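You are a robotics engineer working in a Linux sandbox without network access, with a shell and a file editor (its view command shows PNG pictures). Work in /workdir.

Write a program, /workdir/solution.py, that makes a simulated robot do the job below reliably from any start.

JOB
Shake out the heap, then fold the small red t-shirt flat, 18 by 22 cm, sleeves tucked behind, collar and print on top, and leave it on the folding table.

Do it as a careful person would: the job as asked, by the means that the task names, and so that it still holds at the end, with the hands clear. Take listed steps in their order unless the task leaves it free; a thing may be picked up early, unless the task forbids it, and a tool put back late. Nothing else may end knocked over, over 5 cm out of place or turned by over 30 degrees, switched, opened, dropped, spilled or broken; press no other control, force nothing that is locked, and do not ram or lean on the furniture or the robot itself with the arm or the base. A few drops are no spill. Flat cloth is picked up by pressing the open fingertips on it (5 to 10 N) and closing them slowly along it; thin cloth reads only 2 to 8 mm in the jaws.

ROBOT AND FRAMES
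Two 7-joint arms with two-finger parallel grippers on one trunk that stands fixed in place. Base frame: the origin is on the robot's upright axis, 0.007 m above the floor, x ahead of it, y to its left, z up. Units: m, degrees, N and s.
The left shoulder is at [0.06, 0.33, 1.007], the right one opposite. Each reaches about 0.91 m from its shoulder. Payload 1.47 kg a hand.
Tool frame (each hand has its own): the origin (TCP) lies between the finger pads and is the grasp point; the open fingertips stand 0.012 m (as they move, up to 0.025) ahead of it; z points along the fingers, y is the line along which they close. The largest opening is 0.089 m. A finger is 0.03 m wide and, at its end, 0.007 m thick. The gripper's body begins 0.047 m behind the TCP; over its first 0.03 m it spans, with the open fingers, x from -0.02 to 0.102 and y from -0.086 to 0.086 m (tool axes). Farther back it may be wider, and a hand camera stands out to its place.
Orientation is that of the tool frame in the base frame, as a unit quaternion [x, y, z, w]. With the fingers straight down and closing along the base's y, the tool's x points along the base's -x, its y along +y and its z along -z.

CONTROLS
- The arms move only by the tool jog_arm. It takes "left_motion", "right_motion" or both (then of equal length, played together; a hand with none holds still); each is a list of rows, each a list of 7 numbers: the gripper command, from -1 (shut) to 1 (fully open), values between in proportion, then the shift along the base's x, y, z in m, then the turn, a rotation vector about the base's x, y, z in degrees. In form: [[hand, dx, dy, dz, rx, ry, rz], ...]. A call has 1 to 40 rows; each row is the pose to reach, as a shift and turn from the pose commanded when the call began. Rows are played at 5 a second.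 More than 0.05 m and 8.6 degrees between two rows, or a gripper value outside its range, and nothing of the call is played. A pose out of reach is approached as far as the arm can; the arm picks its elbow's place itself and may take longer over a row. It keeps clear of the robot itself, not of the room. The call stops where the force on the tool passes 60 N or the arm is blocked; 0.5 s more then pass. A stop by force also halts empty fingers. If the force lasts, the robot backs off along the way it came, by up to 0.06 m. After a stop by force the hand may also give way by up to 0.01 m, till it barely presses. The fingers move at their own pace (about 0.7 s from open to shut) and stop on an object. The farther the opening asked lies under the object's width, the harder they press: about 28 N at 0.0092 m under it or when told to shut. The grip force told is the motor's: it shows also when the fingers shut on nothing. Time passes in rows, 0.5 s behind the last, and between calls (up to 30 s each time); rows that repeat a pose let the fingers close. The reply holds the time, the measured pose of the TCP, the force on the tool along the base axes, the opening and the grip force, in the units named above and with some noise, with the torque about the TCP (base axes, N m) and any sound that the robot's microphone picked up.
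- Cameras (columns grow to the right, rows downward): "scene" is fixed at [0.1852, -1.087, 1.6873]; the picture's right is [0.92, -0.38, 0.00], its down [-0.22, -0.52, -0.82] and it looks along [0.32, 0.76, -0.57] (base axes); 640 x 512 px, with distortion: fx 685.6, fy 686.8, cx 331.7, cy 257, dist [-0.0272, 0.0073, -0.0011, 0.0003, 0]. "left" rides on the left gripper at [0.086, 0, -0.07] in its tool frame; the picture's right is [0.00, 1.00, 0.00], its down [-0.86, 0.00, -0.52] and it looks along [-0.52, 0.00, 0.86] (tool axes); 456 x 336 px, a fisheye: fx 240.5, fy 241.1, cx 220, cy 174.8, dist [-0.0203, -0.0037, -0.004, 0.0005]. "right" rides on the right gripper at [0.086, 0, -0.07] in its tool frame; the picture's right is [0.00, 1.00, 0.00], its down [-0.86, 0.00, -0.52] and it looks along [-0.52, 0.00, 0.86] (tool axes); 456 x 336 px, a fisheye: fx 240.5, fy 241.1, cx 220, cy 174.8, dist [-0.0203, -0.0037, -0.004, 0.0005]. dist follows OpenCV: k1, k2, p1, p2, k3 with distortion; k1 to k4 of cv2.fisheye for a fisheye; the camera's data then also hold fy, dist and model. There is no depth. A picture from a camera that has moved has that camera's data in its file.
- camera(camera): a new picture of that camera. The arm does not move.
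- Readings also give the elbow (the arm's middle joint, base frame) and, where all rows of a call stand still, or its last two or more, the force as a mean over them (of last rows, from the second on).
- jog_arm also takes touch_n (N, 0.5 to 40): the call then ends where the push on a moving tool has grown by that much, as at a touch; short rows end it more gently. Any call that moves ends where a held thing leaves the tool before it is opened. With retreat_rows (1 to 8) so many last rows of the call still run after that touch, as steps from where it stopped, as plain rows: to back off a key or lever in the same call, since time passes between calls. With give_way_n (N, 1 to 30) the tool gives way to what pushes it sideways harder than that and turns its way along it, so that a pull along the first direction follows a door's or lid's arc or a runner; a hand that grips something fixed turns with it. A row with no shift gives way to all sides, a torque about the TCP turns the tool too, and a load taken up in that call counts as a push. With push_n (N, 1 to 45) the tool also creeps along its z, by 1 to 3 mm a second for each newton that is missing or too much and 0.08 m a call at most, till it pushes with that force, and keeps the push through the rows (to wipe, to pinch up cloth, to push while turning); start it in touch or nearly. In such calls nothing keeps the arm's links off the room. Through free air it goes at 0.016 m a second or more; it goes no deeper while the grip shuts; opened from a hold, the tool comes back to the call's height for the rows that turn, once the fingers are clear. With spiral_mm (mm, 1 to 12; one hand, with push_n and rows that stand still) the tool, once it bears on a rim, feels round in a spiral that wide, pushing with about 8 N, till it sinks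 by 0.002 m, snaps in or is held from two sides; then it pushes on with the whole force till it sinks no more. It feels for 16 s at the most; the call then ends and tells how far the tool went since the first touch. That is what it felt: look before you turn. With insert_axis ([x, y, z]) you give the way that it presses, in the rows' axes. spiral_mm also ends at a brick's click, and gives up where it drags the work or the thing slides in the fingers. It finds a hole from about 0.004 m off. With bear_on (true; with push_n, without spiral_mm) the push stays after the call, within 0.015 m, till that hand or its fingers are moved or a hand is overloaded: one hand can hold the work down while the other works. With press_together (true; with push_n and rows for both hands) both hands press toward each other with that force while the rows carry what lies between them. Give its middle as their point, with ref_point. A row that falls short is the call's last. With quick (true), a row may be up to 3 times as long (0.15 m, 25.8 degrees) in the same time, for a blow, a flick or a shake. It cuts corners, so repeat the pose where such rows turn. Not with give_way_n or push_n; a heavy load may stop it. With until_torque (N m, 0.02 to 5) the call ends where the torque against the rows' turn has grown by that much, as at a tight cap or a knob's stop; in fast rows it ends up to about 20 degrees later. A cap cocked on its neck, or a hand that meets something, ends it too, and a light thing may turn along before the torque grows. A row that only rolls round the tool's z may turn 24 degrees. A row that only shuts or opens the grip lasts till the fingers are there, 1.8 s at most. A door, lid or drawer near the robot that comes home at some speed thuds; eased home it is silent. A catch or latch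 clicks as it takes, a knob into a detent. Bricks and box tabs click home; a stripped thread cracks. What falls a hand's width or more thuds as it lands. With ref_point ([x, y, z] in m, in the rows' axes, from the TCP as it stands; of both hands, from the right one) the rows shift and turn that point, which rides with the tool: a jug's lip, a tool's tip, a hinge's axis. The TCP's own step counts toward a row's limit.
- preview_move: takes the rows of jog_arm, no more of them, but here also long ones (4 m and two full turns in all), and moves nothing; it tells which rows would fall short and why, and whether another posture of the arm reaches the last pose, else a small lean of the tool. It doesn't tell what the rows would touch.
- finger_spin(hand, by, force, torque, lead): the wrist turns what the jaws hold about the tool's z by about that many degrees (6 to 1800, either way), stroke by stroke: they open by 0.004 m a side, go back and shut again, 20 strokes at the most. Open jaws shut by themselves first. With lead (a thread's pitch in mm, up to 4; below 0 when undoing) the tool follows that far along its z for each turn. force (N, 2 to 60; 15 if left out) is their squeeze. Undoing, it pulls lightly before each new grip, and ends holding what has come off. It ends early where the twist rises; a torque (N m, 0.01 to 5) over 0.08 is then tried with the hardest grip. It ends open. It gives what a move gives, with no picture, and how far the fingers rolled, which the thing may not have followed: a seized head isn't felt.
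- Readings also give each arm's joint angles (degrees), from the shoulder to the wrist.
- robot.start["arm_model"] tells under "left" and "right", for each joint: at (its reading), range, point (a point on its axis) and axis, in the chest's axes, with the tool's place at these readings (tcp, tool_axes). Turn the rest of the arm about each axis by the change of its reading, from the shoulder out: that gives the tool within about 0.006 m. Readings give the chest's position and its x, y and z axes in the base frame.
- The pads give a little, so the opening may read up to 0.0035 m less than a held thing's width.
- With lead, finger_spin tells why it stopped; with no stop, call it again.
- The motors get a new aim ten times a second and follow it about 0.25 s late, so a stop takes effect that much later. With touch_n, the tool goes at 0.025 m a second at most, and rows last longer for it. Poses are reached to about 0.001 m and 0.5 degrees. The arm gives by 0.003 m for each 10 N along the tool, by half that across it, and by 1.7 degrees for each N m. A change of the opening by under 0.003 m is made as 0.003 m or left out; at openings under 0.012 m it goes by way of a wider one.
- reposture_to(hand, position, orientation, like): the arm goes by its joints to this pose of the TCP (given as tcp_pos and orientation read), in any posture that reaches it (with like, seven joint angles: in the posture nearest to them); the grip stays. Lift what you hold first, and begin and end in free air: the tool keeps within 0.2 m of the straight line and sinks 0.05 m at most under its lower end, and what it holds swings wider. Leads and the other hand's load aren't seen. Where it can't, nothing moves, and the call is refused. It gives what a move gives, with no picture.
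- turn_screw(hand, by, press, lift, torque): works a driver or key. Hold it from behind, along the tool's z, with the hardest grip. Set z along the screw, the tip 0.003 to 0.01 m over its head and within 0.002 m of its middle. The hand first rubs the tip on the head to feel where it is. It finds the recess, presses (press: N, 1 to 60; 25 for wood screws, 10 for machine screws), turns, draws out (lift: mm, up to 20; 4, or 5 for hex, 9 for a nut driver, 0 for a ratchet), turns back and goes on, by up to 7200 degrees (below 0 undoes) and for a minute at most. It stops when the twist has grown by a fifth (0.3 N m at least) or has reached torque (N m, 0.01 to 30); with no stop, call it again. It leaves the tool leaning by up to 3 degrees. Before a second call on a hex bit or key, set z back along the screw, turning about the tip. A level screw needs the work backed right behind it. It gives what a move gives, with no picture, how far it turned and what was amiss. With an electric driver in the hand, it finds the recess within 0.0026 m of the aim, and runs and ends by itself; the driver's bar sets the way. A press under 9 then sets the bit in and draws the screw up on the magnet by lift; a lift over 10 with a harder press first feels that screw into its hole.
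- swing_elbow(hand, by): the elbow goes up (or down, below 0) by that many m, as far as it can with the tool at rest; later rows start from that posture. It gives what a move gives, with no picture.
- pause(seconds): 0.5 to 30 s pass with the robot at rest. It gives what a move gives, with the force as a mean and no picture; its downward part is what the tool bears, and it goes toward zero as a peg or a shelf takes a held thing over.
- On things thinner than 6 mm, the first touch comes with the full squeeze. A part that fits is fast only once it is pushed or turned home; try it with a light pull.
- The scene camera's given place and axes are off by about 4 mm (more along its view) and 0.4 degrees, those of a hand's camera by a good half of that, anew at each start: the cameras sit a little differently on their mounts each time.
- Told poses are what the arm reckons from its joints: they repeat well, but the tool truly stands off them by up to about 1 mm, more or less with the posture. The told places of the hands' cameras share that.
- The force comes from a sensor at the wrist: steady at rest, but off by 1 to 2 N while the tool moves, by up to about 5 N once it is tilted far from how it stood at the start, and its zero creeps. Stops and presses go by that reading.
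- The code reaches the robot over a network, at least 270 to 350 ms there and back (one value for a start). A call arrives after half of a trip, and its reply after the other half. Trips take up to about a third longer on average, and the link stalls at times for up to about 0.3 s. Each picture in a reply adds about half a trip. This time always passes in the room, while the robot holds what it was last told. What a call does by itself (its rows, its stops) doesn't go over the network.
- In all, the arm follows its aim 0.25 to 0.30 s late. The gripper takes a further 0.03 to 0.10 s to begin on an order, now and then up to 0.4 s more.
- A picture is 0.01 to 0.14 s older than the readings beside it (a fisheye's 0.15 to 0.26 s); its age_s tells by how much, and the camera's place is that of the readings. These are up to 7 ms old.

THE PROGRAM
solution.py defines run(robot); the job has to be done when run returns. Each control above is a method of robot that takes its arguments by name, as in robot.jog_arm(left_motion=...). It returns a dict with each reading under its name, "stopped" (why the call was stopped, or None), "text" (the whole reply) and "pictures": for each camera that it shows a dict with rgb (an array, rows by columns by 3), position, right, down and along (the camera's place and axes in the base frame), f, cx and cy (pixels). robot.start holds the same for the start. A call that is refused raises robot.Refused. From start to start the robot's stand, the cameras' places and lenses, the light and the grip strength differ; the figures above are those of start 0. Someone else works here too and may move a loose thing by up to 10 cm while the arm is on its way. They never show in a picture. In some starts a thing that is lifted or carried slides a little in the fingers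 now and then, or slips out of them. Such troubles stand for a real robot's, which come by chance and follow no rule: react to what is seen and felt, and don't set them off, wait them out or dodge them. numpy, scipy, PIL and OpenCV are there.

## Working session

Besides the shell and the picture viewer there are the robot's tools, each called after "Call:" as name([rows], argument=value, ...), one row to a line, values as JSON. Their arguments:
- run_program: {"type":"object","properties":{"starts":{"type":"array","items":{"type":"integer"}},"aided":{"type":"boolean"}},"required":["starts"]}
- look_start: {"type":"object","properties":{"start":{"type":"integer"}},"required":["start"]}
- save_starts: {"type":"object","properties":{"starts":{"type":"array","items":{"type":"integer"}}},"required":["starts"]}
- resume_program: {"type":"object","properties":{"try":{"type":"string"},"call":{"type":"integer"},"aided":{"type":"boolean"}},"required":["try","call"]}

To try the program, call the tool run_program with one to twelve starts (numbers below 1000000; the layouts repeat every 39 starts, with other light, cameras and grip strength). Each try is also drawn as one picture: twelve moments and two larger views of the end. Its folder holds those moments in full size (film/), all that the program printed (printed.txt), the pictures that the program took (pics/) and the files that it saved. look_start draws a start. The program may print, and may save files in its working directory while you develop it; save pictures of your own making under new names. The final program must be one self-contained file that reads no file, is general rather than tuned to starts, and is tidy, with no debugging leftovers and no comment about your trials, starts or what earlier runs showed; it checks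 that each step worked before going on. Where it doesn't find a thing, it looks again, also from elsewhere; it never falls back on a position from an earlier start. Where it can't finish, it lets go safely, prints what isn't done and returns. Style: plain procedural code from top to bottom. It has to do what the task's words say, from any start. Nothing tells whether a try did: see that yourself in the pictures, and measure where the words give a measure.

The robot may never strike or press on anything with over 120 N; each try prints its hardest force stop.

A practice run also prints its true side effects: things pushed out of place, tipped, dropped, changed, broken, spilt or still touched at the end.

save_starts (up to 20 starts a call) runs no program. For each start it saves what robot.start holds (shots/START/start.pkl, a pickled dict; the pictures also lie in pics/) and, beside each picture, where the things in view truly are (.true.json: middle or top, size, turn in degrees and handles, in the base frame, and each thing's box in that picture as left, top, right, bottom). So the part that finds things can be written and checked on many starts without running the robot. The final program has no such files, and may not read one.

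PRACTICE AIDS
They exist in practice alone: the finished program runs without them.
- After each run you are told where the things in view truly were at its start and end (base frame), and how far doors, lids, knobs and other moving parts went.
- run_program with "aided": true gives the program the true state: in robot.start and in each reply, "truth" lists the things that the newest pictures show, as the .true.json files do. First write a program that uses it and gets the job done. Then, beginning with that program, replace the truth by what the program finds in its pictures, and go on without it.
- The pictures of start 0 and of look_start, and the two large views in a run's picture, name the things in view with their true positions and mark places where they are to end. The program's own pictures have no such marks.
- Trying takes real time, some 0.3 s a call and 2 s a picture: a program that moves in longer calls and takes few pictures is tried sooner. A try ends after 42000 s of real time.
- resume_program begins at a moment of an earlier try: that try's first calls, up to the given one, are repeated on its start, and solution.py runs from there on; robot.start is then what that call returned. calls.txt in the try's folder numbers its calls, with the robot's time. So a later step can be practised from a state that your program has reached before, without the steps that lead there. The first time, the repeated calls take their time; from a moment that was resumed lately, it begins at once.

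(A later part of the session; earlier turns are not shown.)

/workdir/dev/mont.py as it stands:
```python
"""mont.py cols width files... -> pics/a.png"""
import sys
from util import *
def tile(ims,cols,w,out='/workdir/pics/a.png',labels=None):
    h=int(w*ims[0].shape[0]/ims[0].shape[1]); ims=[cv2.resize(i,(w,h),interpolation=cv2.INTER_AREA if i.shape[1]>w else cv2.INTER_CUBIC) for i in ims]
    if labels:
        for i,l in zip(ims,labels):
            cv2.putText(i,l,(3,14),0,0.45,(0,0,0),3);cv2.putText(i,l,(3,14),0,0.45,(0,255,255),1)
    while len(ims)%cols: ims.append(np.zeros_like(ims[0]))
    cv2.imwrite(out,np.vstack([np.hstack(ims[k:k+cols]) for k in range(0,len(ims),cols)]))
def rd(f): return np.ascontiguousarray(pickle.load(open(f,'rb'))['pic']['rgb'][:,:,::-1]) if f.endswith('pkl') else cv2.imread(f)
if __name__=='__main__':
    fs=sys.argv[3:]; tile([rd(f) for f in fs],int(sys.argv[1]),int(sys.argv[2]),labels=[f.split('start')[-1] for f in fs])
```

```bash
cd /workdir/dev; cat mk.py sub.py; echo ------; cat xdev.py; echo ------; cat xexp.py; echo -----; cat e16.py; echo ----; cat e18.py; echo -----; cat st.py
```

```text
import sys
from util import *
D={}
for i in range(39):
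    R,o=true_frame(i); D[i]=(np.degrees(np.arctan2(R[1,0],R[0,0])).item(),o.tolist(),load(i)['left_tcp_pos'])
src=''.join(open(f).read() for f in sorted(glob.glob('parts/[1-8]*.py')))
open('/workdir/solution.py','w').write(src+open('xdev.py').read()+open('xexp.py').read()+f"\nDEV={D!r}\n"+open(sys.argv[1]).read())
def sub(f,a,b):
    s=open(f).read(); assert s.count(a)==1,(f,a,s.count(a)); open(f,'w').write(s.replace(a,b))
def cut(f,a,b,new):
    s=open(f).read(); i=s.index(a); j=s.index(b,i+1) if b else len(s); open(f,'w').write(s[:i]+new+s[j:])
M,V,R,H,S,F=['parts/'+n+'.py' for n in('10_motion','20_vision','25_shirt','30_handling','40_shaking','50_folding')]
------

# ================= development harness
import pickle, time, builtins
def print(*a,**k):
    with open('log.txt','a') as f: builtins.print(*a,**k,file=f)
def short(v):
    if isinstance(v,np.ndarray): return str(v.round(3).tolist()) if v.size<=4 else '.'
    if isinstance(v,(float,np.floating)): return f'{v:.3f}'
    if isinstance(v,dict): return '{'+' '.join(f'{k}:{short(x)}' for k,x in v.items())+'}'
    if isinstance(v,(list,tuple)): return '('+' '.join(map(short,v))+')' if len(v)<6 else '.'
    return str(v)[:40]
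def log(*a): print('  ',*map(short,a))
def status(tag=''):
    r=rig['now']
    print(f"{r['t']:.0f}s/{time.time()-rig['w']:.0f}",tag,*[f"{h[0]}{short(tcp_of(h))}w{r[h+'_gripper_width']*1000:.1f}" for h in HANDS if rig['grip'][h]<0])
def traced(*names):
    for n in names:
        def w(*a,_f=globals()[n],_n=n,**k):
            try: return _f(*a,**k)
            finally: status(_n)
        globals()[n]=w
class Spy:
    def __init__(s,r): s.r=r; s.start=r.start; s.Refused=r.Refused
    def __getattr__(s,n): return getattr(s.r,n)
    def jog_arm(s,**k):
        t=rig['now']['t']; r=s.r.jog_arm(**k); keep=lambda d:{a:b for a,b in d.items() if a.startswith(('left_','right_')) or a in('t','stopped')}
        with open('jogs.pk','ab') as f: pickle.dump((keep(rig['now']),k,keep(r)),f)
        if r['stopped'] and 'as was asked' not in r['stopped']: print('  STOPPED',r['stopped'])
        for l in r['text'].split('\n'):
            if l and not l.startswith(('t:','left_','right_','chest','left joints','right joints','stops so','hardest','stopped in')): print('  >',l)
        return r
    def reposture_to(s,**k):
        print('  reposture',k['hand'],rig['now'][k['hand']+'_joint angles'],np.round(k['like']),rig['now']['t']); r=s.r.reposture_to(**k); print('    ->',r[k['hand']+'_joint angles'],r['t'],r['stopped']); return r
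    def camera(s,camera):
        r=s.r.camera(camera=camera); rig['n']+=1
        if 'axes' not in rig: return r
        t=[t for t in r.get('truth',[]) if 'shirt' in t['name']]
        rig['truth']={k:(to_table(v) if k in('centre','corners','own_corners','neck') else v) for k,v in t[0].items()} if t else None
        tag='scene' if camera=='scene' else 'top' if tcp_of(camera)[2]>0.35 else 'near'
        pickle.dump(dict(pic=r['pictures'][camera],R=rig['axes'],o=rig['origin'],truth=rig['truth'],tag=tag,memo=rig.get('memo'),start={k:rig['start'][k] for k in('arm_model','chest position','chest axes')},r={k:v for k,v in rig['now'].items() if k not in('pictures','text','arm_model')}),open(f"s{rig['n']:03d}_{tag}_{camera}.pkl",'wb'))
        if tag=='top': print(f"== s{rig['n']:03d} {rig['now']['t']:.0f}s",rig['truth'] and rig['truth']['lies_open'],rig['truth'] and round(rig['truth'].get('top_z',0)-rig['origin'][2],3))
        return r
class Cap(Exception): pass
_step,_find,_run=next_step,find_table,run
def next_step(attempt):
    rig['memo']=dict(attempt)
    if rig['now']['t']>(CAP2 if attempt['lie'] else CAP1) or time.time()-rig['w']>WALL+(400 if attempt['lie'] else 0): look(-0.07); raise Cap()
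    return _step(attempt)
def find_table():
    if 'flat' in dir(rig['robot'].r):
        set_frame(YAW,ORG); rig["near"], rig["far"] = sorted(HANDS, key=lambda hand: np.linalg.norm(shoulder(hand)[:2] - [0, -0.05]))
        for h in(rig['far'],rig['near']): turn_camera_out(h)
        feel_table(rig['start']['pictures'])
    else: _find()
    log('frame',NO,rig['yaw']-YAW,(rig['origin']-ORG)@rig['axes'])
def run(robot):
    global YAW,ORG,NO
    NO=min(DEV,key=lambda i:np.linalg.norm(np.array(DEV[i][2])-robot.start.get('left_tcp_pos',0)))
    YAW,ORG,_=DEV[NO]; rig.update(n=0,w=time.time(),why=None); variant()
    try: _run(Spy(robot))
    except Cap: print('CAP')
    except Exception:
        import traceback; print(traceback.format_exc()[-900:])
traced('pinch','stretch','let_go')
------

def close_look(c,dy=0.0,z=0.30):
    near=rig['near']
    def poses():
        for dx,yaw in itertools.product((0,-0.04,0.04),(0,-30,30)):
            tool=fingers_down(yaw,39-np.degrees(np.arctan2(0.15+dx,z)))
            yield at(c+[dx,dy],z)-tool@HAND_CAMERA,tool,WIDE
    rows=first(route({near:p}) for p in poses()); perform(rows and rows+2*rows[-1:],'look closely',quick=True)
    v=photograph(near); t=rig['truth']; print(f"  close s{rig['n']:03d} {rig['now']['t']:.0f}s",t and round(t.get('top_z',0)-rig['origin'][2],3)); return {**v,'shirt':shirt_cells(v)}
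def rake(c,way,h,a=-0.03,b=0.15,tilts=(0,15,-15,30)):
    near=rig['near']
    for tilt,flip in itertools.product(tilts,sorted((0,180),key=lambda f:abs(wrap(bearing(way)+f-outward(near,c))))):
        tool=fingers_down(bearing(way)+flip,tilt); z=pinch_height(tool)-0.0125*abs(tool[2,2])+h
        r=route({near:(at(c+a*way,0.11),tool,WIDE)})
        s=r and plan({near:[(at(c+a*way,z),None,None),(at(c+b*way,z),None,None),(at(c+b*way,0.11),None,None)]},r[-1],step=0.025,margin=0.004)
        if s: perform(r,'rake',quick=True); perform(s,'rake'); log('rake',h,tilt,flip); return
    log('no rake',rig['why'])
def pat(c,way,ats):
    near=rig['near']
    for tilt,flip in itertools.product((0,15,-15,30),sorted((0,180),key=lambda f:abs(wrap(bearing(way)+f-outward(near,c))))):
        tool=fingers_down(bearing(way)+flip,tilt); z=pinch_height(tool)-0.0125*abs(tool[2,2])
        r=route({near:(at(c+ats[0]*way,0.08),tool,WIDE)})
        if r:
            perform(r,'pat',quick=True)
            for a in ats:
                perform(plan({near:[(at(c+a*way,0.08),None,None),(at(c+a*way,z+0.03),None,None)]},margin=0.004),'pat')
                perform(plan({near:[(at(c+a*way,z),None,None)]},step=0.005,margin=-1),'pat',touch_n=4); log('pat',a,tcp_of(near)[2]-z,force_of(near))
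                perform(plan({near:[(at(c+a*way,0.08),None,None)]},margin=-1),'pat')
            return
-----
CAP1,CAP2,WALL=900,1100,6000
def variant(): pass
_flaw=flaw_of
def flaw_of(*a):
    photograph('scene'); f=_flaw(*a); print('done' if not f else 'Not',f); return f
----
CAP1,CAP2,WALL=1500,1700,7000
def variant(): pass
_flaw=flaw_of
def flaw_of(view,lie,slack):
    photograph('scene'); f=_flaw(view,lie,slack); print('done' if not f else 'Not',f)
    c=MAP[view['shirt']].mean(0); way=-heading(lie['angle'])
    try:
        close_look(c,-0.05); close_look(c,0.05)
        rake(c,way,0.028); close_look(c)
        rake(c,way,0.018); close_look(c)
        pat(c,way,(-0.08,0.07)); close_look(c)
    except Hindered as e: log('exp',*str(e).split(),rig['why'])
    return f or 'again'
_let=let_go
def let_go(hands,strokes=None):
    if len(hands)==2 and rig.get('memo') and rig['memo']['drags']: photograph('scene')
    return _let(hands,strokes)
-----
"""plane sweep on close pairs"""
from dv import *
import time
def heights(pics,c,half=0.16):
    g=np.arange(-half,half,CELL); P=np.stack(np.meshgrid(c[0]+g,c[1]+g,indexing='ij'),-1); Z=np.arange(-0.004,0.085,0.002); S=[]; In=[]
    bl=lambda a,s:cv2.GaussianBlur(a,(0,0),s)
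    for z in Z:
        X=np.dstack([P,np.full(P.shape[:2],z)])@rig['axes'].T+rig['origin']; T=[np.log(sample(p,X)[0].astype('f4')+6) for p in pics]
        a,b=[t[...,0]+t[...,1]*0.5 for t in T]; a,b=a-bl(a,2.5),b-bl(b,2.5); a,b=[x/np.sqrt(bl(x*x,2)+0.01**2) for x in(a,b)]
        S.append(bl(a*b,4)/np.sqrt(bl(a*a,4)*bl(b*b,4)+1e-9)); In.append(np.minimum(*[t[...,0]-t[...,2] for t in T]))
    S=np.array(S); k=S.argmax(0); return P,Z[k],S.max(0),np.take_along_axis(np.array(In),k[None],0)[0]
if __name__=='__main__':
  from pk2 import flat,bright
  ims=[];lab=[]
  for d in sys.argv[1:]:
    L=[l.split() for l in open(d+'/log.txt') if l.startswith('  close')]
    if not L: continue
    F=[glob.glob(f'{d}/{l[1]}_*')[0] for l in L]; V=[view_of(f) for f in F[:2]]; c=np.mean([MAP[shirt_cells(v)].mean(0) for v in V],0); t=time.time()
    P,Hh,q,red=heights([v['picture'] for v in V],c); m=morph(shirt_cells(V[0])&shirt_cells(V[1]),cv2.MORPH_ERODE,0.012)[cell_of(P)]; ok=m&(q>0.5); Hm=ndimage.median_filter(np.where(ok,Hh,0),5)
    print(d[-2:],L[0][3],'max',Hm.max().round(3),'p95',np.percentile(Hh[ok],[50,95,99]).round(3),'ok',(ok.sum()/m.sum()).round(2),f'{time.time()-t:.1f}s')
    im=cv2.applyColorMap(np.clip(Hh/0.07*255,0,255).astype('u1'),cv2.COLORMAP_JET); im[~ok]//=4
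    ims+=[bright(flat(F[0],0.16,c,0.025)[0]),cv2.resize(im[::-1,::-1],(400,400)),bright(flat(F[2],0.16,c,0.025)[0])]; lab+=[d[-2:]+' '+L[0][3],'','raked '+L[2][3]]
  tile(ims,9,210,labels=lab)
```

```bash
cd /workdir/dev; cat brief.py wt.sh kb.sh; echo -----; cat tops.py; echo ----; cat sq2.py; echo ----; cat t52.py; ls; ls ../runs | tail -30
```

```text
"""one line per run"""
import sys,re
import numpy as np
M={'H':(0,.155),'A':(.247,.152),'C':(.233,.196),'T':(.315,.246),'S':(.378,.15),'N':(.42,.048)}
def name(g):
    d,k=min((np.hypot(g[0]-x,abs(g[1])-y),k) for k,(x,y) in M.items()); return (k if d<0.06 else '?')+'rl'[int(g[1]>0)]
for d in sorted(sys.argv[1:] if __name__=="__main__" else [],key=lambda d:int(d.split('start')[-1])):
    out=[];pend=None;n=0;t=''
    for l in open(d+'/log.txt'):
        w=l.split()
        if not w: continue
        if w[0]=='==': out.append(f"|{w[3][1:]}"); t=w[2]; n=0
        elif w[0]=='pair':
            m=re.search(r'(\[\[.*\]\])',l); pend=''.join(map(name,eval(m.group(1)))) if m else 'CREASE' if 'crease' in l else '??'; pend='-'*n+pend+'*'*('held' in l); n+=1
        elif w[0]=='single' and w[-1]=='True': pend='1'
        elif w[0]=='carry': out.append(('SW' if 'None None' in l else 'S'+l.split(')}')[0][-4:] if l.count(':(')==2 else 'F'+l.split('{')[1][0]) if w[-1]=='True' else '.')
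        elif len(w)>1 and w[1]=='pinch' and pend: out.append(pend+('s' if l.count(']w')==1 else '')); pend=None
        elif w[0]=='HINDERED': out.append('!<'+' '.join(w[1:]).replace('found no safe way to','nw')[:50]+'>')
        elif w[0] in('exp','no','rect','GONE','STOPPED','done','Not','The','CAP','short') or 'Error' in w[0]: out.append(l.strip()[:60])
    print(d.split('start')[-1],t,' '.join(out))
#!/bin/bash
rm -rf /tmp/fake/w_start*; export OMP_NUM_THREADS=1 OPENBLAS_NUM_THREADS=1
echo "$@" | xargs -n1 -P2 timeout 280 python3 world.py
python3 brief.py /tmp/fake/w_start*
#!/bin/bash
export OMP_NUM_THREADS=1 OPENBLAS_NUM_THREADS=1
echo "$@" | xargs -n2 -P2 timeout 560 python3 kb.py | sort -k2 -n | paste -d'|' - -
-----
"""tops.py cols width run... : top views of runs with the pinch places"""
from dv import *
def jogs(d):
    out=[]
    with open(d+'/jogs.pk','rb') as f:
        try:
            while 1: out.append(pickle.load(f))
        except EOFError: return out
if __name__=='__main__':
  ims=[];lab=[]
  for r in sys.argv[3:]:
    d=r if '/' in r else '../runs/'+r; J=jogs(d); fs=sorted(glob.glob(d+'/s*_top_*')); T=[pickle.load(open(f,'rb'))['r']['t'] for f in fs]+[1e9]
    for k,f in enumerate(fs):
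        if k and T[k]-T[k-1]<7: continue
        v=view_of(f); im=draw(v,None); nxt=[t for t in T if t>T[k]+7][0]
        for a,kw,b in J:
            if 'push_n' in kw and T[k]<b['t']<nxt:
                for h in HANDS:
                    if h+'_motion' in kw:
                        p=to_table(b[h+'_tcp_pos']); y=(rig['axes'].T@Rotation.from_quat(b[h+'_orientation']).as_matrix())[:,1]*0.02
                        cv2.line(im,px(p-y),px(p+y),(0,200,0),2); cv2.putText(im,f"{h[0]}{b[h+'_gripper_width']*1000:.1f}",px(p+[0.025,0.02,0]),0,0.45,(255,0,0),1)
        ims.append(crop(im)); lab.append(r.split('start')[-1]+f.split('/')[-1][:4]+f" {T[k]:.0f}s")
  tile(ims,int(sys.argv[1]),int(sys.argv[2]),labels=lab)
----
"""fold sequences, shirt upright, with true neck/hem marks and pinches"""
from dv import *
from tops import jogs
ims=[];lab=[]; COLS=6
for d in sys.argv[2:]:
    J=jogs(d); fs=sorted(glob.glob(d+'/s*_top_*')); D=[pickle.load(open(f,'rb')) for f in fs]; on=[bool((x.get('memo') or {}).get('lie')) for x in D]; row=[]
    for k in range(len(fs)-1):
        if not on[k+1]:
            row=[]; continue
        v=view_of(fs[k]); m=D[k+1]['memo']; lie=m['lie'] if not(on[k] and m['drags']>D[k]['memo']['drags']) else D[k]['memo']['lie']; lie={**lie,'size':1}
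        g=np.linspace(0.26,-0.26,400); P=placed(lie,np.stack(np.meshgrid(0.21+g,g,indexing='ij'),-1))
        im=np.ascontiguousarray(sample(v['picture'],np.dstack([P,np.full(P.shape[:2],0.004)])@rig['axes'].T+rig['origin'])[0][...,::-1]); im=(255*(im/255)**0.7).astype(np.uint8)
        def q(p): a,b=on_cut(lie,p[:2]); return int((0.26-b)/0.0013),int((0.47-a)/0.0013)
        if v['truth']:
            for j,p in enumerate([*v['truth']['own_corners'],v['truth']['neck']]): cv2.circle(im,q(p),4,[(255,255,0),(0,255,255),(255,0,255)][j//2],-1)
        for a,kw,b in J:
            if 'push_n' in kw and D[k]['r']['t']<b['t']<D[k+1]['r']['t']:
                for h in HANDS:
                    if h+'_motion' in kw:
                        M=rig['axes'].T@Rotation.from_quat(b[h+'_orientation']).as_matrix(); p=to_table(b[h+'_tcp_pos'])+0.0245*M[:,2]; y=M[:,1]*0.017
                        cv2.line(im,q(p-y),q(p+y),(0,160,0),2); cv2.putText(im,f"{h[0]}{b[h+'_gripper_width']*1000:.1f}",np.add(q(p),[5,-12]),0,0.55,(255,0,0),1)
        row.append((im,d.split('start')[-1]+fs[k].split('/')[-1][:4]))
        if m['halved']:
            row=row[:COLS-1]+row[-1:] if len(row)>COLS else row+[(0*im,'')]*(COLS-len(row)); ims+=[r[0] for r in row]; lab+=[r[1] for r in row]; row=[]
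tile(ims,COLS,int(sys.argv[1]),labels=lab)
----
"""per throw: pinch distance to true corners"""
from dv import *
from tops import jogs
N=['H','h','T','t','N']
for d in sys.argv[1:]:
    J=jogs(d); fs=sorted(glob.glob(d+'/s*_top_*')); D=[pickle.load(open(f,'rb')) for f in fs]; T=[x['r']['t'] for x in D]+[1e9]
    K=[k for k in range(len(fs)) if not(k and T[k]-T[k-1]<7)]; out=[]
    restore(fs[-1]); near,far=sorted(HANDS, key=lambda hand: np.linalg.norm(shoulder(hand)[:2] - [0, -0.05]))
    for k,n in zip(K,K[1:]):
        if (D[n].get('memo') or {}).get('lie'):
            if out and out[-1]!='FOLD': out.append('FOLD')
            continue
        tr=D[k]['truth']
        if not tr or not D[n]['truth']: continue
        C=np.vstack([tr['own_corners'],tr['neck']])[:,:2]; s={};gap=''
        for a,kw,b in J:
            if T[k]<b['t']<T[n]:
                if 'push_n' in kw:
                    for h in HANDS:
                        if h+'_motion' in kw:
                            p=to_table(b[h+'_tcp_pos'])[:2]; e=np.linalg.norm(C-p,axis=1); s[h]=f"{N[e.argmin()]}{e.min()*100:.0f}"+('*' if b[h+'_gripper_width']>0.005 else '')
                if 'touch_n' in kw and 'left_motion' in kw and 'right_motion' in kw: gap=f"/{100*np.linalg.norm(np.subtract(b['left_tcp_pos'],b['right_tcp_pos'])):.0f}"
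        out.append(f"{s.get(far,'')}{s.get(near,'')}{gap}>{D[n]['truth']['lies_open']*100:.0f}")
    print(d.split('start')[-1],far[0],' '.join(out))
brief.py
cache.py
chain.py
chain2.py
chain3.py
chain4.py
dv.py
e0.py
e1.py
e10.py
e11.py
e12.py
e13.py
e14.py
e15.py
e16.py
e17.py
e18.py
e2.py
e3.py
e4.py
e5.py
e6.py
e7.py
e8.py
e9.py
ew.py
ew2.py
fake.py
feas.py
fres.py
fv.py
fw.py
kb.py
kb.sh
kb2.py
kin.py
last.py
matplotlib_free.py
mk.py
mkset.py
mont.py
p1.py
packs.py
parts
parts_v1
parts_v2
parts_v3
parts_v4
parts_v5
parts_v6
pk2.py
rec.py
seq.py
sinfo.py
sq2.py
st.py
sub.py
t1.py
t10.py
t11.py
t12.py
t13.py
t14.py
t15.py
t16.py
t17.py
t18.py
t19.py
t2.py
t20.py
t21.py
t22.py
t23.py
t24.py
t25.py
t26.py
t27.py
t28.py
t29.py
t3.py
t30.py
t31.py
t32.py
t33.py
t34.py
t35.py
t36.py
t37.py
t38.py
t39.py
t4.py
t40.py
t40.txt
t41.py
t42.py
t43.py
t44.py
t45.py
t5.py
t50.py
t51.py
t52.py
t53.py
t54.py
t6.py
t60.py
t61.py
t62.py
t63.py
t64.py
t7.py
t8.py
t9.py
tops.py
tp.py
util.py
views.pk
world.py
wt.sh
xdev.py
xexp.py
xlib.py
022_start3
022_start4
022_start5
022_start6
022_start7
022_start9
023_start10
023_start11
023_start12
023_start16
023_start17
023_start18
023_start19
023_start21
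023_start22
023_start29
023_start7
023_start8
024_start23
024_start24
024_start25
024_start27
024_start28
024_start30
024_start31
024_start32
024_start41
024_start51
024_start59
024_start68
```

```bash
cd /workdir/dev; cat ../shots/0/pics/*scene*.true.json | head -80; python3 brief.py ../runs/024_start*; python3 t52.py ../runs/024_start* ../runs/023_start*; cat dv.py
```

```text
{"time_s": 0.0, "things": [{"name": "small red t-shirt", "centre": [0.578, -0.111, 0.872], "corners": [[0.49, -0.136, 0.865], [0.65, -0.195, 0.86], [0.639, -0.028, 0.848], [0.512, 0.007, 0.859]], "top_z": 0.931, "own_corners": [[0.639, -0.105, 0.848], [0.558, -0.133, 0.883], [0.514, 0.0, 0.847], [0.651, -0.165, 0.847]], "lies_open": 0.21, "neck": [0.537, -0.113, 0.855], "box": [269, 263, 388, 338]}, {"name": "towel warmer door", "centre": [0.726, 0.303, 1.045], "handles": [[0.67, 0.13, 1.046]], "moves": "turns", "axis": [0.0, 0.0, -1.0], "pivot": [0.715, 0.512, 1.016], "now": 0.0, "shut_open": [0.0, 110.0], "box": [283, 36, 359, 216]}, {"name": "towel warmer switch", "centre": [0.725, 0.154, 0.88], "handles": [[0.723, 0.159, 0.88]], "moves": "turns", "axis": [0.0, 0.0, -1.0], "pivot": [0.726, 0.154, 0.88], "now": -7.0, "shut_open": [-7.0, 7.0], "box": [340, 209, 345, 219]}]}23 362s |.23 |.23 1s |.39 ?? |.49 |.51 Hl?r |.84 HlHr* |.9 Fl |.69 Fl |.56 Fl |.49 . . . SW |.46 S.010 |.28 rect 0.204 0.222 0.898 34.520 Not the fold is uneven or off size, 20 by 22 cm !<the fold is uneven or off size, 20 by 22 cm (right> |.18 !<could not find the shirt on the table (right reach> |.18 !<could not find the shirt on the table (right reach> |.18 !<could not find the shirt on the table (right reach> |.18 !<could not find the shirt on the table (right reach> |.18 !<could not find the shirt on the table (right reach>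 |.18 !<could not find the shirt on the table (right reach> |.18 !<could not find the shirt on the table (right reach> |.18 !<could not find the shirt on the table (left reach > |.18 !<could not find the shirt on the table (left reach > Not done: the shirt is not folded as asked (could not find t
24 411s |.18 |.18 1s |.36 ?? |.67 HlCl* |.77 HrHl |.84 HlHrs |.86 Fl |.69 Fl |.58 Fl |.49 . . SW |.48 S.010 |.29 rect 0.230 0.211 0.816 43.720 Not the fold is uneven or off size, 23 by 21 cm !<the fold is uneven or off size, 23 by 21 cm (arms > |.2 !<could not find the shirt on the table (arms [-0.07> |.2 !<could not find the shirt on the table (arms [-0.07> |.2 !<could not find the shirt on the table (arms [-0.07> |.2 !<could not find the shirt on the table (arms [-0.07> |.2 !<could not find the shirt on the table (arms [-0.07> |.2 !<could not find the shirt on the table (arms [-0.07> |.2 !<could not find the shirt on the table (arms [-0.07> |.2 !<could not find the shirt on the table (arms [-0.07> |.2 !<could not find the shirt on the table (arms [-0.07> Not done: the shirt is not folded as asked (could not find t
25 903s |.19 |.19 1s |.36 ?? |.63 |.63 HlHr |.92 HlHrs !<nw reach the shirt (arms [-0.164, -0.223, 0.125])> |.36 ?? |.59 HrTr* |.86 HrHl* |.66 ?l?rs !<found the shirt moved (left room [-0.14, 0.155, 0.> |.41 ?? !<lost hold of the cloth (left room [-0.14, 0.155, 0> |.43 ?? |.53 NlHl* |.71 ?lHrs STOPPED stopped in row 5 (left hand): the held thing left th !<lost hold of the cloth (left room [-0.2, 0.09, 0.4> |.34 ?? |.63 HrTr* |.89 HrHl* |.82 HlTl |.92 HlHr* |.87 HlHr |.9 Fr |.75 Fr |.54 Fr |.51 Fr |.49 . . SW |.51 S.010 |.26 rect 0.192 0.215 0.870 45.800 done None !<again (right room [0.007, 0.162, 0.033])> |.27 1s |.41 ?? |.4 |.41 CAP
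27 1026s |.22 |.22 1s |.31 1s |.3 ?? |.51 |.54 1s |.41 ??s short landing 0.012 |.64 HlCl* |.75 HlHr |.84 HlHr |.89 Fl |.73 Fl |.53 Fl |.46 . . . SW |.49 S.010 !<lost hold of the cloth (arms [-0.09, -0.176, 0.161> |.49 S.010 !<lost hold of the cloth (arms [-0.07, 0.069, 0.197]> |.49 S.010 !<lost hold of the cloth (left room [-0.024, 0.159, > |.5 S.010 !<lost hold of the cloth (left room [-0.023, 0.163, > |.49 1s |.34 ?? short landing 0.005 |.4 |.41 1s |.42 ?? short landing 0.010 |.47 TlHl* |.74 ?rHl* |.69 HlHrs |.83 Fl |.62 Fl |.57 Fl |.54 Fl |.54 . . SW |.51 S.010 STOPPED stopped in row 4 (left hand): the held thing left th !<was stopped trying to carry the cloth (left reach > |.53 S.010 |.28 rect 0.210 0.229 0.846 39.160 Not the fold is uneven or off size, 21 by 23 cm !<the fold is uneven or off size, 21 by 23 cm (right> |.19 !<could not find the shirt on the table (right reach> |.19 !<could not find the shirt on the table (right reach> |.19 !<could not find the shirt on the table (right reach> |.19 !<could not find the shirt on the table (right reach> |.19 !<could not find the shirt on the table (right reach> |.19 !<could not find the shirt on the table (right reach> |.19 !<could not find the shirt on the table (right reach> |.19 !<could not find the shirt on the table (left reach > |.19 !<could not find the shirt on the table (left reach > Not done: the shirt is not folded as asked (could not find t
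28 447s |.2 |.2 1s |.3 1s |.41 ?? short landing 0.011 |.51 HrTr* |.56 |.57 1s |.37 ?? |.86 TlHl* |.88 |.88 |.89 |.89 Fr |.7 Fr |.56 Fr |.48 . S.010 |.23 rect 0.179 0.222 0.787 20.360 Not the print is not on top !<the print is not on top (left room [-0.258, 0.304,> |.18 !<could not find the shirt on the table (left room [> |.18 !<could not find the shirt on the table (left room [> |.18 !<could not find the shirt on the table (left room [> |.18 !<could not find the shirt on the table (left room [> |.18 !<could not find the shirt on the table (left room [> |.18 !<could not find the shirt on the table (left room [> |.18 !<could not find the shirt on the table (left room [> |.18 !<could not find the shirt on the table (left room [> |.18 !<could not find the shirt on the table (left room [> Not done: the shirt is not folded as asked (could not find t
30 857s |.23 |.23 1s |.32 1s |.36 ?? short landing 0.007 |.53 HrTr* |.8 HrHl* |.59 Hl?rs |.72 HlCls |.66 Hl?r* |.72 ?l?r |.76 -?lTls |.68 HlNl* STOPPED stopped in row 4 (right hand): the held thing left t !<was stopped trying to lift the shirt (arms [-0.142> |.32 1s |.39 ?? |.56 NlTr* |.69 SrHr* |.57 |.57 ClHl |.81 ?lHr |.94 Fr |.76 Fr |.57 Fr |.53 . . SW |.5 . S.010 |.25 rect 0.200 0.219 0.811 41.240 done None no rake (right room [-0.026, 0.194, 0.046]) no rake (right room [-0.026, 0.194, 0.036]) !<again (right room [-0.048, 0.146, 0.106])> |.26 1s |.24 CAP
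31 756s |.19 |.19 1s |.37 1s |.37 ?? |.46 |.48 1s |.29 1s |.38 ?? short landing 0.011 |.37 |.39 1s |.36 ?? |.5 TlSr* |.66 HlCl* |.59 ?lCl* |.55 |.56 HrCr |.77 |.8 HrHl |.94 HlHrs |.9 Fl |.68 Fl |.53 Fl |.5 Fl |.47 . . SW |.47 S.010 |.24 rect 0.189 0.214 0.872 33.600 done None !<again (arms [-0.125, -0.203, 0.159])> |.18 !<could not find the shirt on the table (arms [-0.12> |.18 !<could not find the shirt on the table (arms [-0.12> |.18 !<could not find the shirt on the table (arms [-0.12> |.18 !<could not find the shirt on the table (left room [> |.18 !<could not find the shirt on the table (left room [> |.18 !<could not find the shirt on the table (left room [> |.18 !<could not find the shirt on the table (left room [> |.18 !<could not find the shirt on the table (left reach > |.18 !<could not find the shirt on the table (left reach > Not done: the shirt is not folded as asked (could not find t
32 913s |.18 |.18 1s |.32 ?? |.68 HrCr* |.68 HrHl |.93 HlHrs |.95 Fl |.7 Fl |.52 Fl |.52 Fl |.51 . . SW |.49 S.010 !<lost hold of the cloth (arms [-0.086, 0.053, 0.197> |.5 S.010 !<lost hold of the cloth (arms [-0.075, 0.061, 0.197> |.5 S.010 !<lost hold of the cloth (arms [-0.076, 0.067, 0.197> |.5 S.010 !<lost hold of the cloth (arms [-0.075, 0.071, 0.197> |.51 SlHl |.76 HrHl* |.75 ?lHrs !<nw come down on the shirt (arms [-0.112, -0.039, 0> |.4 ?? |.68 TlHl* |.51 |.55 1s |.36 ?? |.77 HrTr* |.9 HlHr |.87 Fl |.71 Fl |.54 Fl |.46 . . SW |.46 S.010 |.25 rect 0.186 0.225 0.831 32.920 done None !<again (right reach [-0.305, -0.327, 0.201])> |.28 !<could not find the shirt on the table (right reach> |.28 !<could not find the shirt on the table (right reach> |.28 !<could not find the shirt on the table (right reach> |.28 !<could not find the shirt on the table (left reach > |.28 !<could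 not find the shirt on the table (left reach > |.28 !<could not find the shirt on the table (left reach > |.28 !<could not find the shirt on the table (left reach > |.28 !<could not find the shirt on the table (left reach > |.28 !<could not find the shirt on the table (left reach > Not done: the shirt is not folded as asked (could not find t
41 782s |.2 |.2 1s |.39 ?? short landing 0.007 |.32 |.34 1s |.38 ?? STOPPED stopped in row 4 (left hand): the held thing left th !<was stopped trying to lift the shirt (right reach > |.35 ?? |.45 ??* |.54 ?rHr* |.51 |.52 -CrHr |.49 ?rHr* |.47 |.48 1s |.32 ?? |.57 CrHr* |.54 |.56 ?rHl |.68 ?l?rs |.7 --?lTr |.38 |.4 1s |.42 ?? |.57 CrHr* !<lost hold of the cloth (right reach [-0.102, -0.27> |.3 1s |.38 ?? |.51 HrTr* |.58 ?r?l* |.52 CAP
51 902s |.18 |.18 1s |.31 1s |.41 ?? |.65 TrCl* |.64 |.66 HlHr |.9 -HrHl |.83 -HrHl |.86 -HlSl |.86 HlHr* |.86 Fr |.72 Fr |.53 Fr |.51 . . SW |.5 . S.010 |.27 rect 0.221 0.200 0.831 41.880 Not the fold is uneven or off size, 22 by 20 cm !<the fold is uneven or off size, 22 by 20 cm (right> |.28 1s |.36 ?? |.51 SrHr* |.66 HlHrs !<found the shirt moved (arms [0.056, -0.141, 0.232]> |.38 -?? |.55 HlTl* |.66 HlHr* |.74 ?lHr |.86 ?lHr |.83 ---?lNl |.58 Hr?l* |.44 CAP
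59 825s |.2 |.2 1s |.42 ??s |.52 SrTl* |.72 |.74 ---SrHrs |.68 ?rHl |.68 -----?l?l !<lost hold of the cloth (right reach [0.004, -0.033> |.2 1s |.45 ?? |.67 TrTl* short landing 0.009 |.66 ClHl* |.78 -SrTl* |.7 TrHr* |.57 ?rHl |.69 ---HrSrs !<lost hold of the cloth (right reach [-0.173, -0.27> |.33 ??s |.74 TrHr* |.8 -ArCl |.66 ?rHr* |.72 -----?rAl |.6 |.65 -TrCl |.73 ?rHr* short landing 0.009 |.51 CAP
68  Not done: the shirt is not folded as asked (could not find t
23 r N2>39 N2H2/42>49 >51 H1h1/30>84 h0/34>90 FOLD >18 >18
24 r T2>36 T1*t2/48>67 h1*/34>77 h2H2*/32>84 H2h3/30>86 FOLD >20
25 l t2>36 t4*T1/44>63 H2h1/32>92 H1*>36 H2*T2/52>59 t1/37>86 h1/30>66 H6*>41 H1*N5*/48>43 N5*H1*/45>53 h1/44>71 h8*H1/37>34 H2T2*/48>63 t1/39>89 h1/32>82 h0T1/35>92 H1/27>87 h1*H4*/28>90 FOLD >27 H4>41 N5h2/47>40
27 r N4*>31 H2>30 H8*T2/41>51 t1>41 t1*T2/47>64 H1/33>75 H3*h1/26>84 H4*h2/27>89 FOLD N8*N5>49 H3*>34 H2*T1*/44>40 >41 h1>42 h0*t9/43>47 T1/33>74 H0/25>69 H3*h1/24>83 FOLD >19
28 l N5>30 H1*>41 H2*T1/49>51 t1/35>56 T1>37 T1t2*/48>86 h1/40>88 FOLD >18
30 l N7>32 H2>36 H1*T2/50>53 t1/38>80 h1/29>59 h6H0*/29>72 h1T9/33>66 H3*/31>72 h1*H2*/31>76 h2*T1/36>68 N5*>32 T4*>39 N5*h4*/42>56 T1/35>69 H1/42>57 T3h2/32>81 h4H1/24>94 FOLD >26 h4*>24
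31 r H10>37 T1>37 T1*H2/46>46 >48 h12*>29 T2>38 T2*H2/49>37 t3>36 t2h3*/47>50 T1/47>66 H1/35>59 T1/46>55 >56 T1*h1/32>77 >80 h1H1/33>94 H2*h2*/29>90 FOLD >18
32 r T5>32 T7t2/44>68 h1/28>68 h2*H1*/32>93 H2h1/30>95 FOLD t6*N8>51 h3*t7*/40>76 H1/25>75 h2>40 h3*t2/48>68 T1/33>51 >55 t1>36 t1T2*/47>77 H1/34>90 H3h1/29>87 FOLD >28
41 l t7*>39 t7*h3/44>32 H1*>38 H1*T1>35 T0H2/51>45 t1/47>54 h2/32>51 >52 T1t4*/45>49 h1/36>47 t5>32 t4*T2/45>57 H2/28>54 H6h1/20>68 h8*H7/22>70 h6t1/46>38 >40 T1>42 T2t3/47>57 h1*/31>30 H2>38 H2T3/52>51 t1/36>58 h3/30>52
51 l t3*>31 t2>41 t1*h2*/48>65 T10/44>64 >66 H1h1/32>90 H2*h2*/32>83 H1*h2*/32>86 h1*T3/31>86 H1/28>86 FOLD >28 H3>36 N4*h2*/47>51 H1*/44>66 h1>38 h1t2*/52>55 T2/36>66 H1/31>74 h3*H1*/27>86 h3*H1*/30>83 h3*N6/38>58 H6/31>44
59 l N6*>42 t8h3/48>52 T1/39>72 t4*H1/37>68 H4*h1/25>68 h2T7*/25>20 t1>45 t0h1/52>67 T1/50>66 H1*/35>78 T1/50>70 H1*/35>57 H3h2/18>69 H5*t1/43>33 t1T2*/47>74 H1/36>80 t4*T9/42>66 H1/35>72 t4*T9/40>60 t6*T1/45>73 H1/37>51
"""dev helpers that load the solution's parts"""
import sys,re
from util import *
import util
from mont import tile
for f in sorted(glob.glob('/workdir/dev/parts/*.py')): exec(compile(open(f).read(),f,'exec'))
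def log(*a): pass
def restore(f):
    d=pickle.load(open(f,'rb'))
    st=d.get('start') or load(int(re.search(r'_start(\d+)',f).group(1))%39)
    rig.update(start=st,now=d['r'],grip={h:1 for h in HANDS}); set_frame(np.degrees(np.arctan2(d['R'][1,0],d['R'][0,0])),d['o'])
    return d
def view_of(f):
    d=restore(f); v=top_view(f.split('_')[-1][:-4],d['pic']); v['truth']=d.get('truth'); v['tag']=d.get('tag'); return v
def px(p): return int(round((MAP_Y[-1]-p[1])/CELL)),int(round((MAP_X[-1]-p[0])/CELL))
def draw(v,mask=None,truth=True):
    im=np.clip(np.exp(v['tone'])*215,0,255)[...,::-1]; im=255*(im/255)**0.8; im[~v['seen']]*=0.5
    im=np.ascontiguousarray(im[::-1,::-1].astype(np.uint8))
    if mask is not None: cv2.drawContours(im,cv2.findContours(np.ascontiguousarray(mask[::-1,::-1]).astype(np.uint8),0,1)[0],-1,(0,255,0),1)
    if truth and v.get('truth'):
        for k,p in enumerate([*v['truth']['own_corners'],v['truth']['neck']]): cv2.circle(im,px(p),4,[(255,255,0),(255,255,0),(0,255,255),(0,255,255),(255,0,255)][k],-1 if p[2]>0.004 else 1)
    return im
def crop(im): return im[40:335,170:540]
if __name__=='__main__':
    ims=[];fs=sys.argv[3:]
    for f in fs:
        v=view_of(f); ims.append(crop(draw(v,shirt_cells(v))))
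    tile(ims,int(sys.argv[1]),int(sys.argv[2]),labels=[f.split('start')[-1][:-4] for f in fs])Traceback (most recent call last):
  File "/workdir/dev/t52.py", line 8, in <module>
    restore(fs[-1]); near,far=sorted(HANDS, key=lambda hand: np.linalg.norm(shoulder(hand)[:2] - [0, -0.05]))
            ~~^^^^
IndexError: list index out of range
```

```bash
cd /workdir/dev; python3 sq2.py 300 ../runs/024_start{23,24,27,31,25}
```

```text
(no output)
```

View /workdir/pics/a.png

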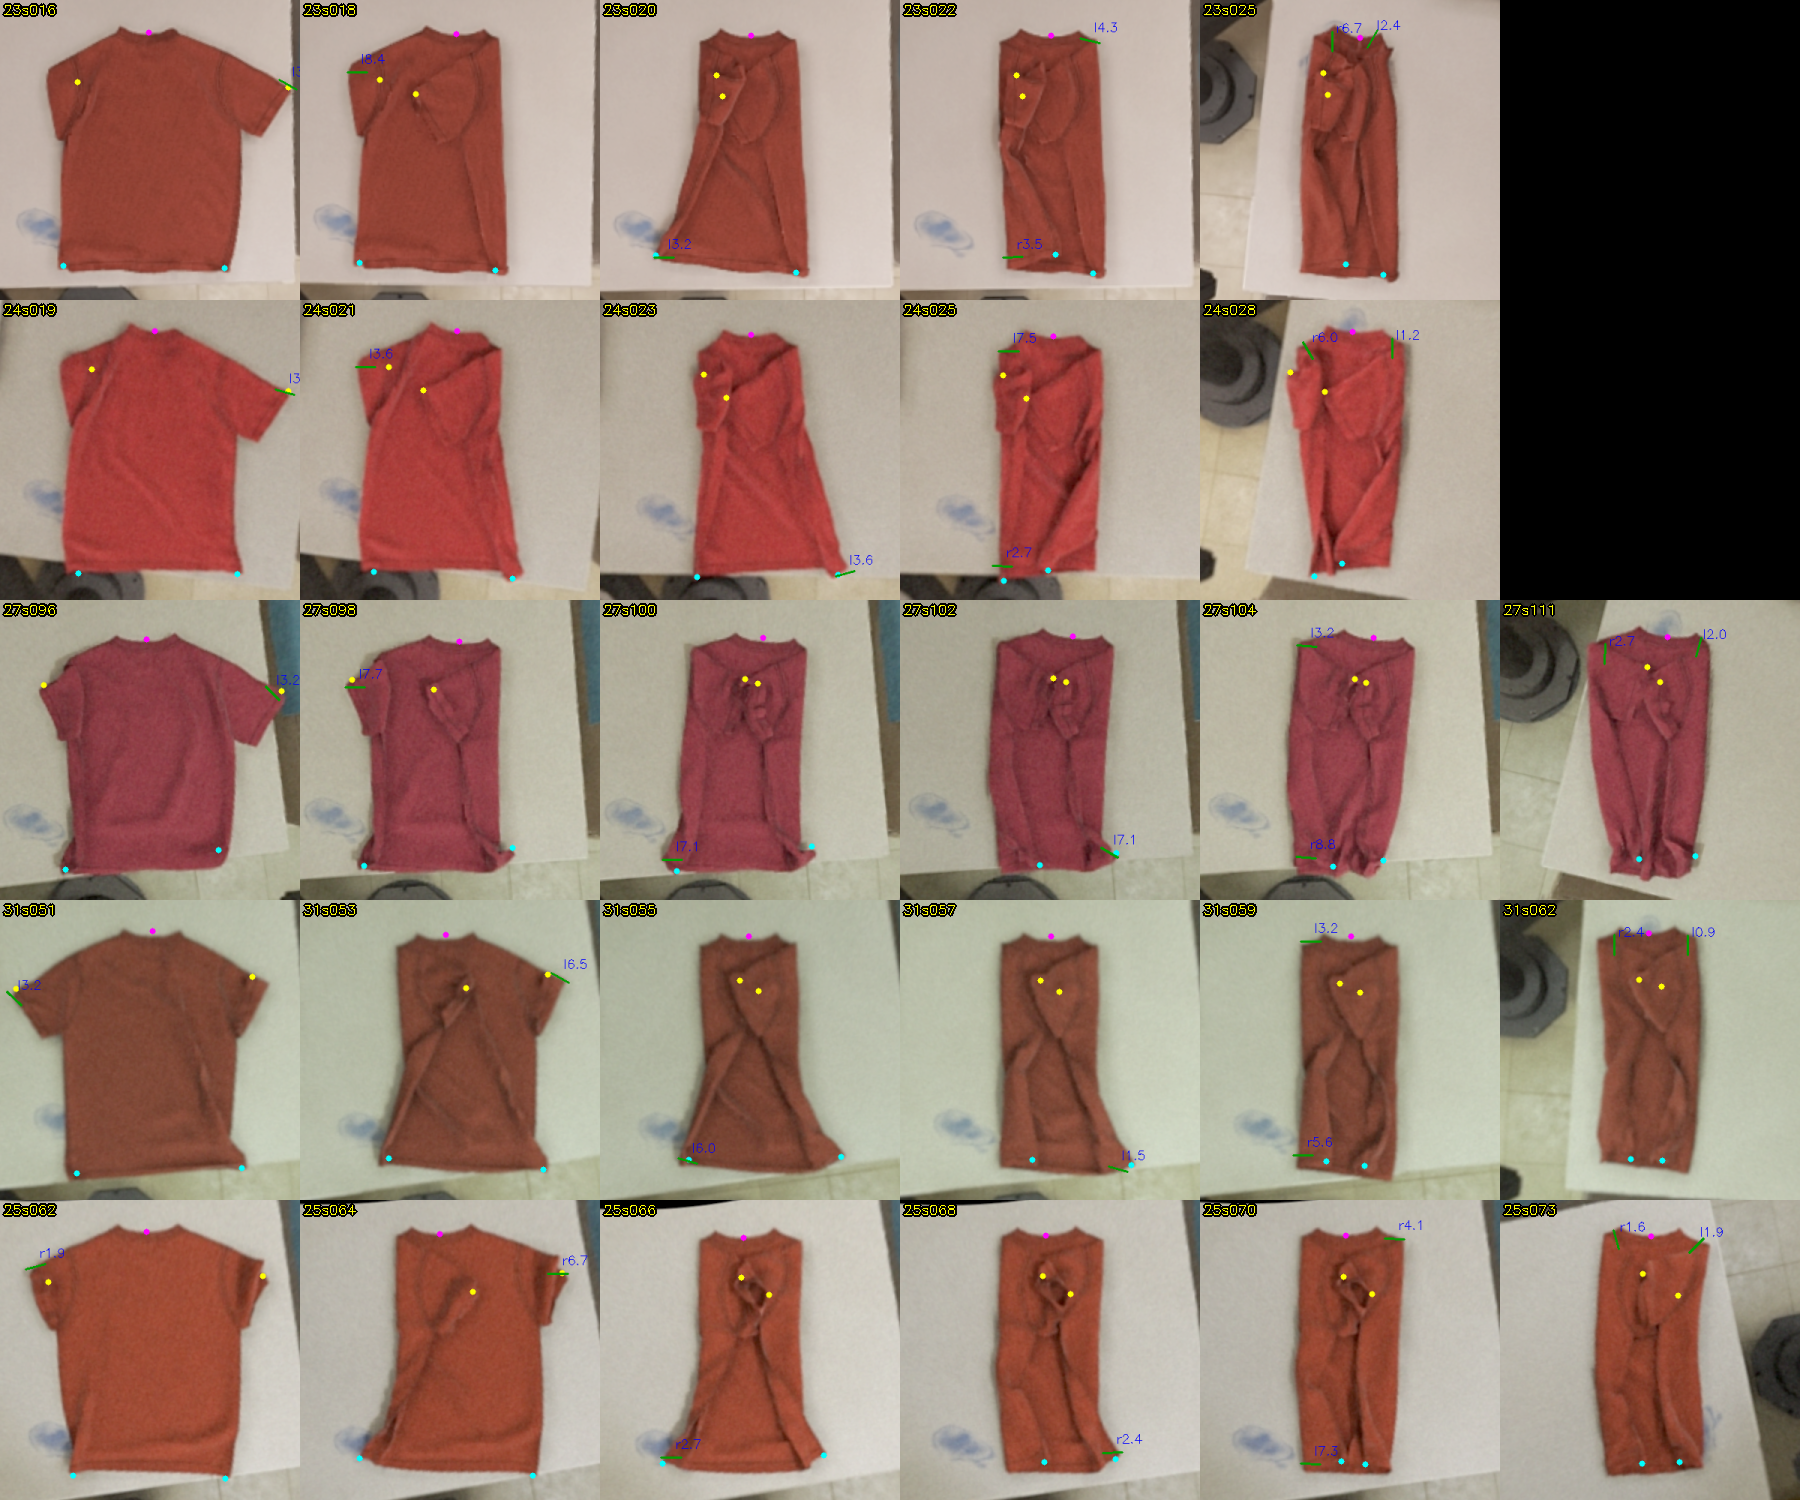

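```bash
cd /workdir/dev; cat packs.py; cat pk2.py; python3 packs.py 6 300 ../runs/024_start{23,24,27,31,25,30,32,51,28}
```

```text
"""packs.py cols width run... : strip before S and packet after"""
from dv import *
import re
ims=[];lab=[]
for d in sys.argv[3:]:
    seq=[]
    for l in open(d+'/log.txt'):
        if l.startswith('=='): seq.append(l.split()[1])
        if l.strip().startswith('rect'):
            for s in seq[-2:]:
                f=glob.glob(f'{d}/{s}_top_*')[0]; v=view_of(f); p=v['picture']
                c=MAP[shirt_cells(v)].mean(0); h=0.25 if s!=seq[-1] else 0.15
                g=np.linspace(h,-h,400); P=np.stack(np.meshgrid(c[0]+g,c[1]+g,indexing='ij'),-1)
                rgb,_=sample(p,np.dstack([P,np.full(P.shape[:2],0.004)])@rig['axes'].T+rig['origin'])
                ims.append(np.ascontiguousarray(rgb[...,::-1])); lab.append(d.split('start')[-1]+s+(' '+' '.join(l.split()[1:3]) if s==seq[-1] else ''))
tile(ims,int(sys.argv[1]),int(sys.argv[2]),labels=lab)
"""strip, scene before release, packet, close, after rake"""
from dv import *
ims=[];lab=[]
def flat(f,h,c=None,z=0.004):
    v=view_of(f); c=MAP[shirt_cells(v)].mean(0) if c is None else c
    g=np.linspace(h,-h,400); P=np.stack(np.meshgrid(c[0]+g,c[1]+g,indexing='ij'),-1)
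    rgb,_=sample(v['picture'],np.dstack([P,np.full(P.shape[:2],z)])@rig['axes'].T+rig['origin']); return np.ascontiguousarray(rgb[...,::-1]),c
def scene(f,c,r=75):
    d=restore(f); u,v,_=project(d['pic'],rig['axes']@at(c,0.04)+rig['origin']); return cv2.resize(cv2.getRectSubPix(np.ascontiguousarray(d['pic']['rgb'][...,::-1]),(2*r,2*r),(float(u),float(v))),(400,400),interpolation=cv2.INTER_CUBIC)
def bright(i): return (255*(i/255)**0.75).astype(np.uint8)
if __name__=='__main__':
  for d in sys.argv[3:]:
    seq=[]
    for l in open(d+'/log.txt'):
        if l.startswith('=='): seq.append(l.split())
        if l.strip().startswith('rect'):
            F=lambda n:(glob.glob(f'{d}/s{n:03d}_*')+[None])[0]; n=int(seq[-1][1][1:])
            a,_=flat(F(int(seq[-2][1][1:])),0.25); b,c=flat(F(n),0.15)
            row=[a,scene(F(n-1),c),flat(F(n+3),0.15,c,0.02)[0],scene(F(n+1),c)]
            ims+=map(bright,row); lab+=[d.split('start')[-1]+seq[-2][1],'held',' '.join(l.split()[1:3]+seq[-1][4:]),'']
  tile(ims,int(sys.argv[1]),int(sys.argv[2]),labels=lab)
```

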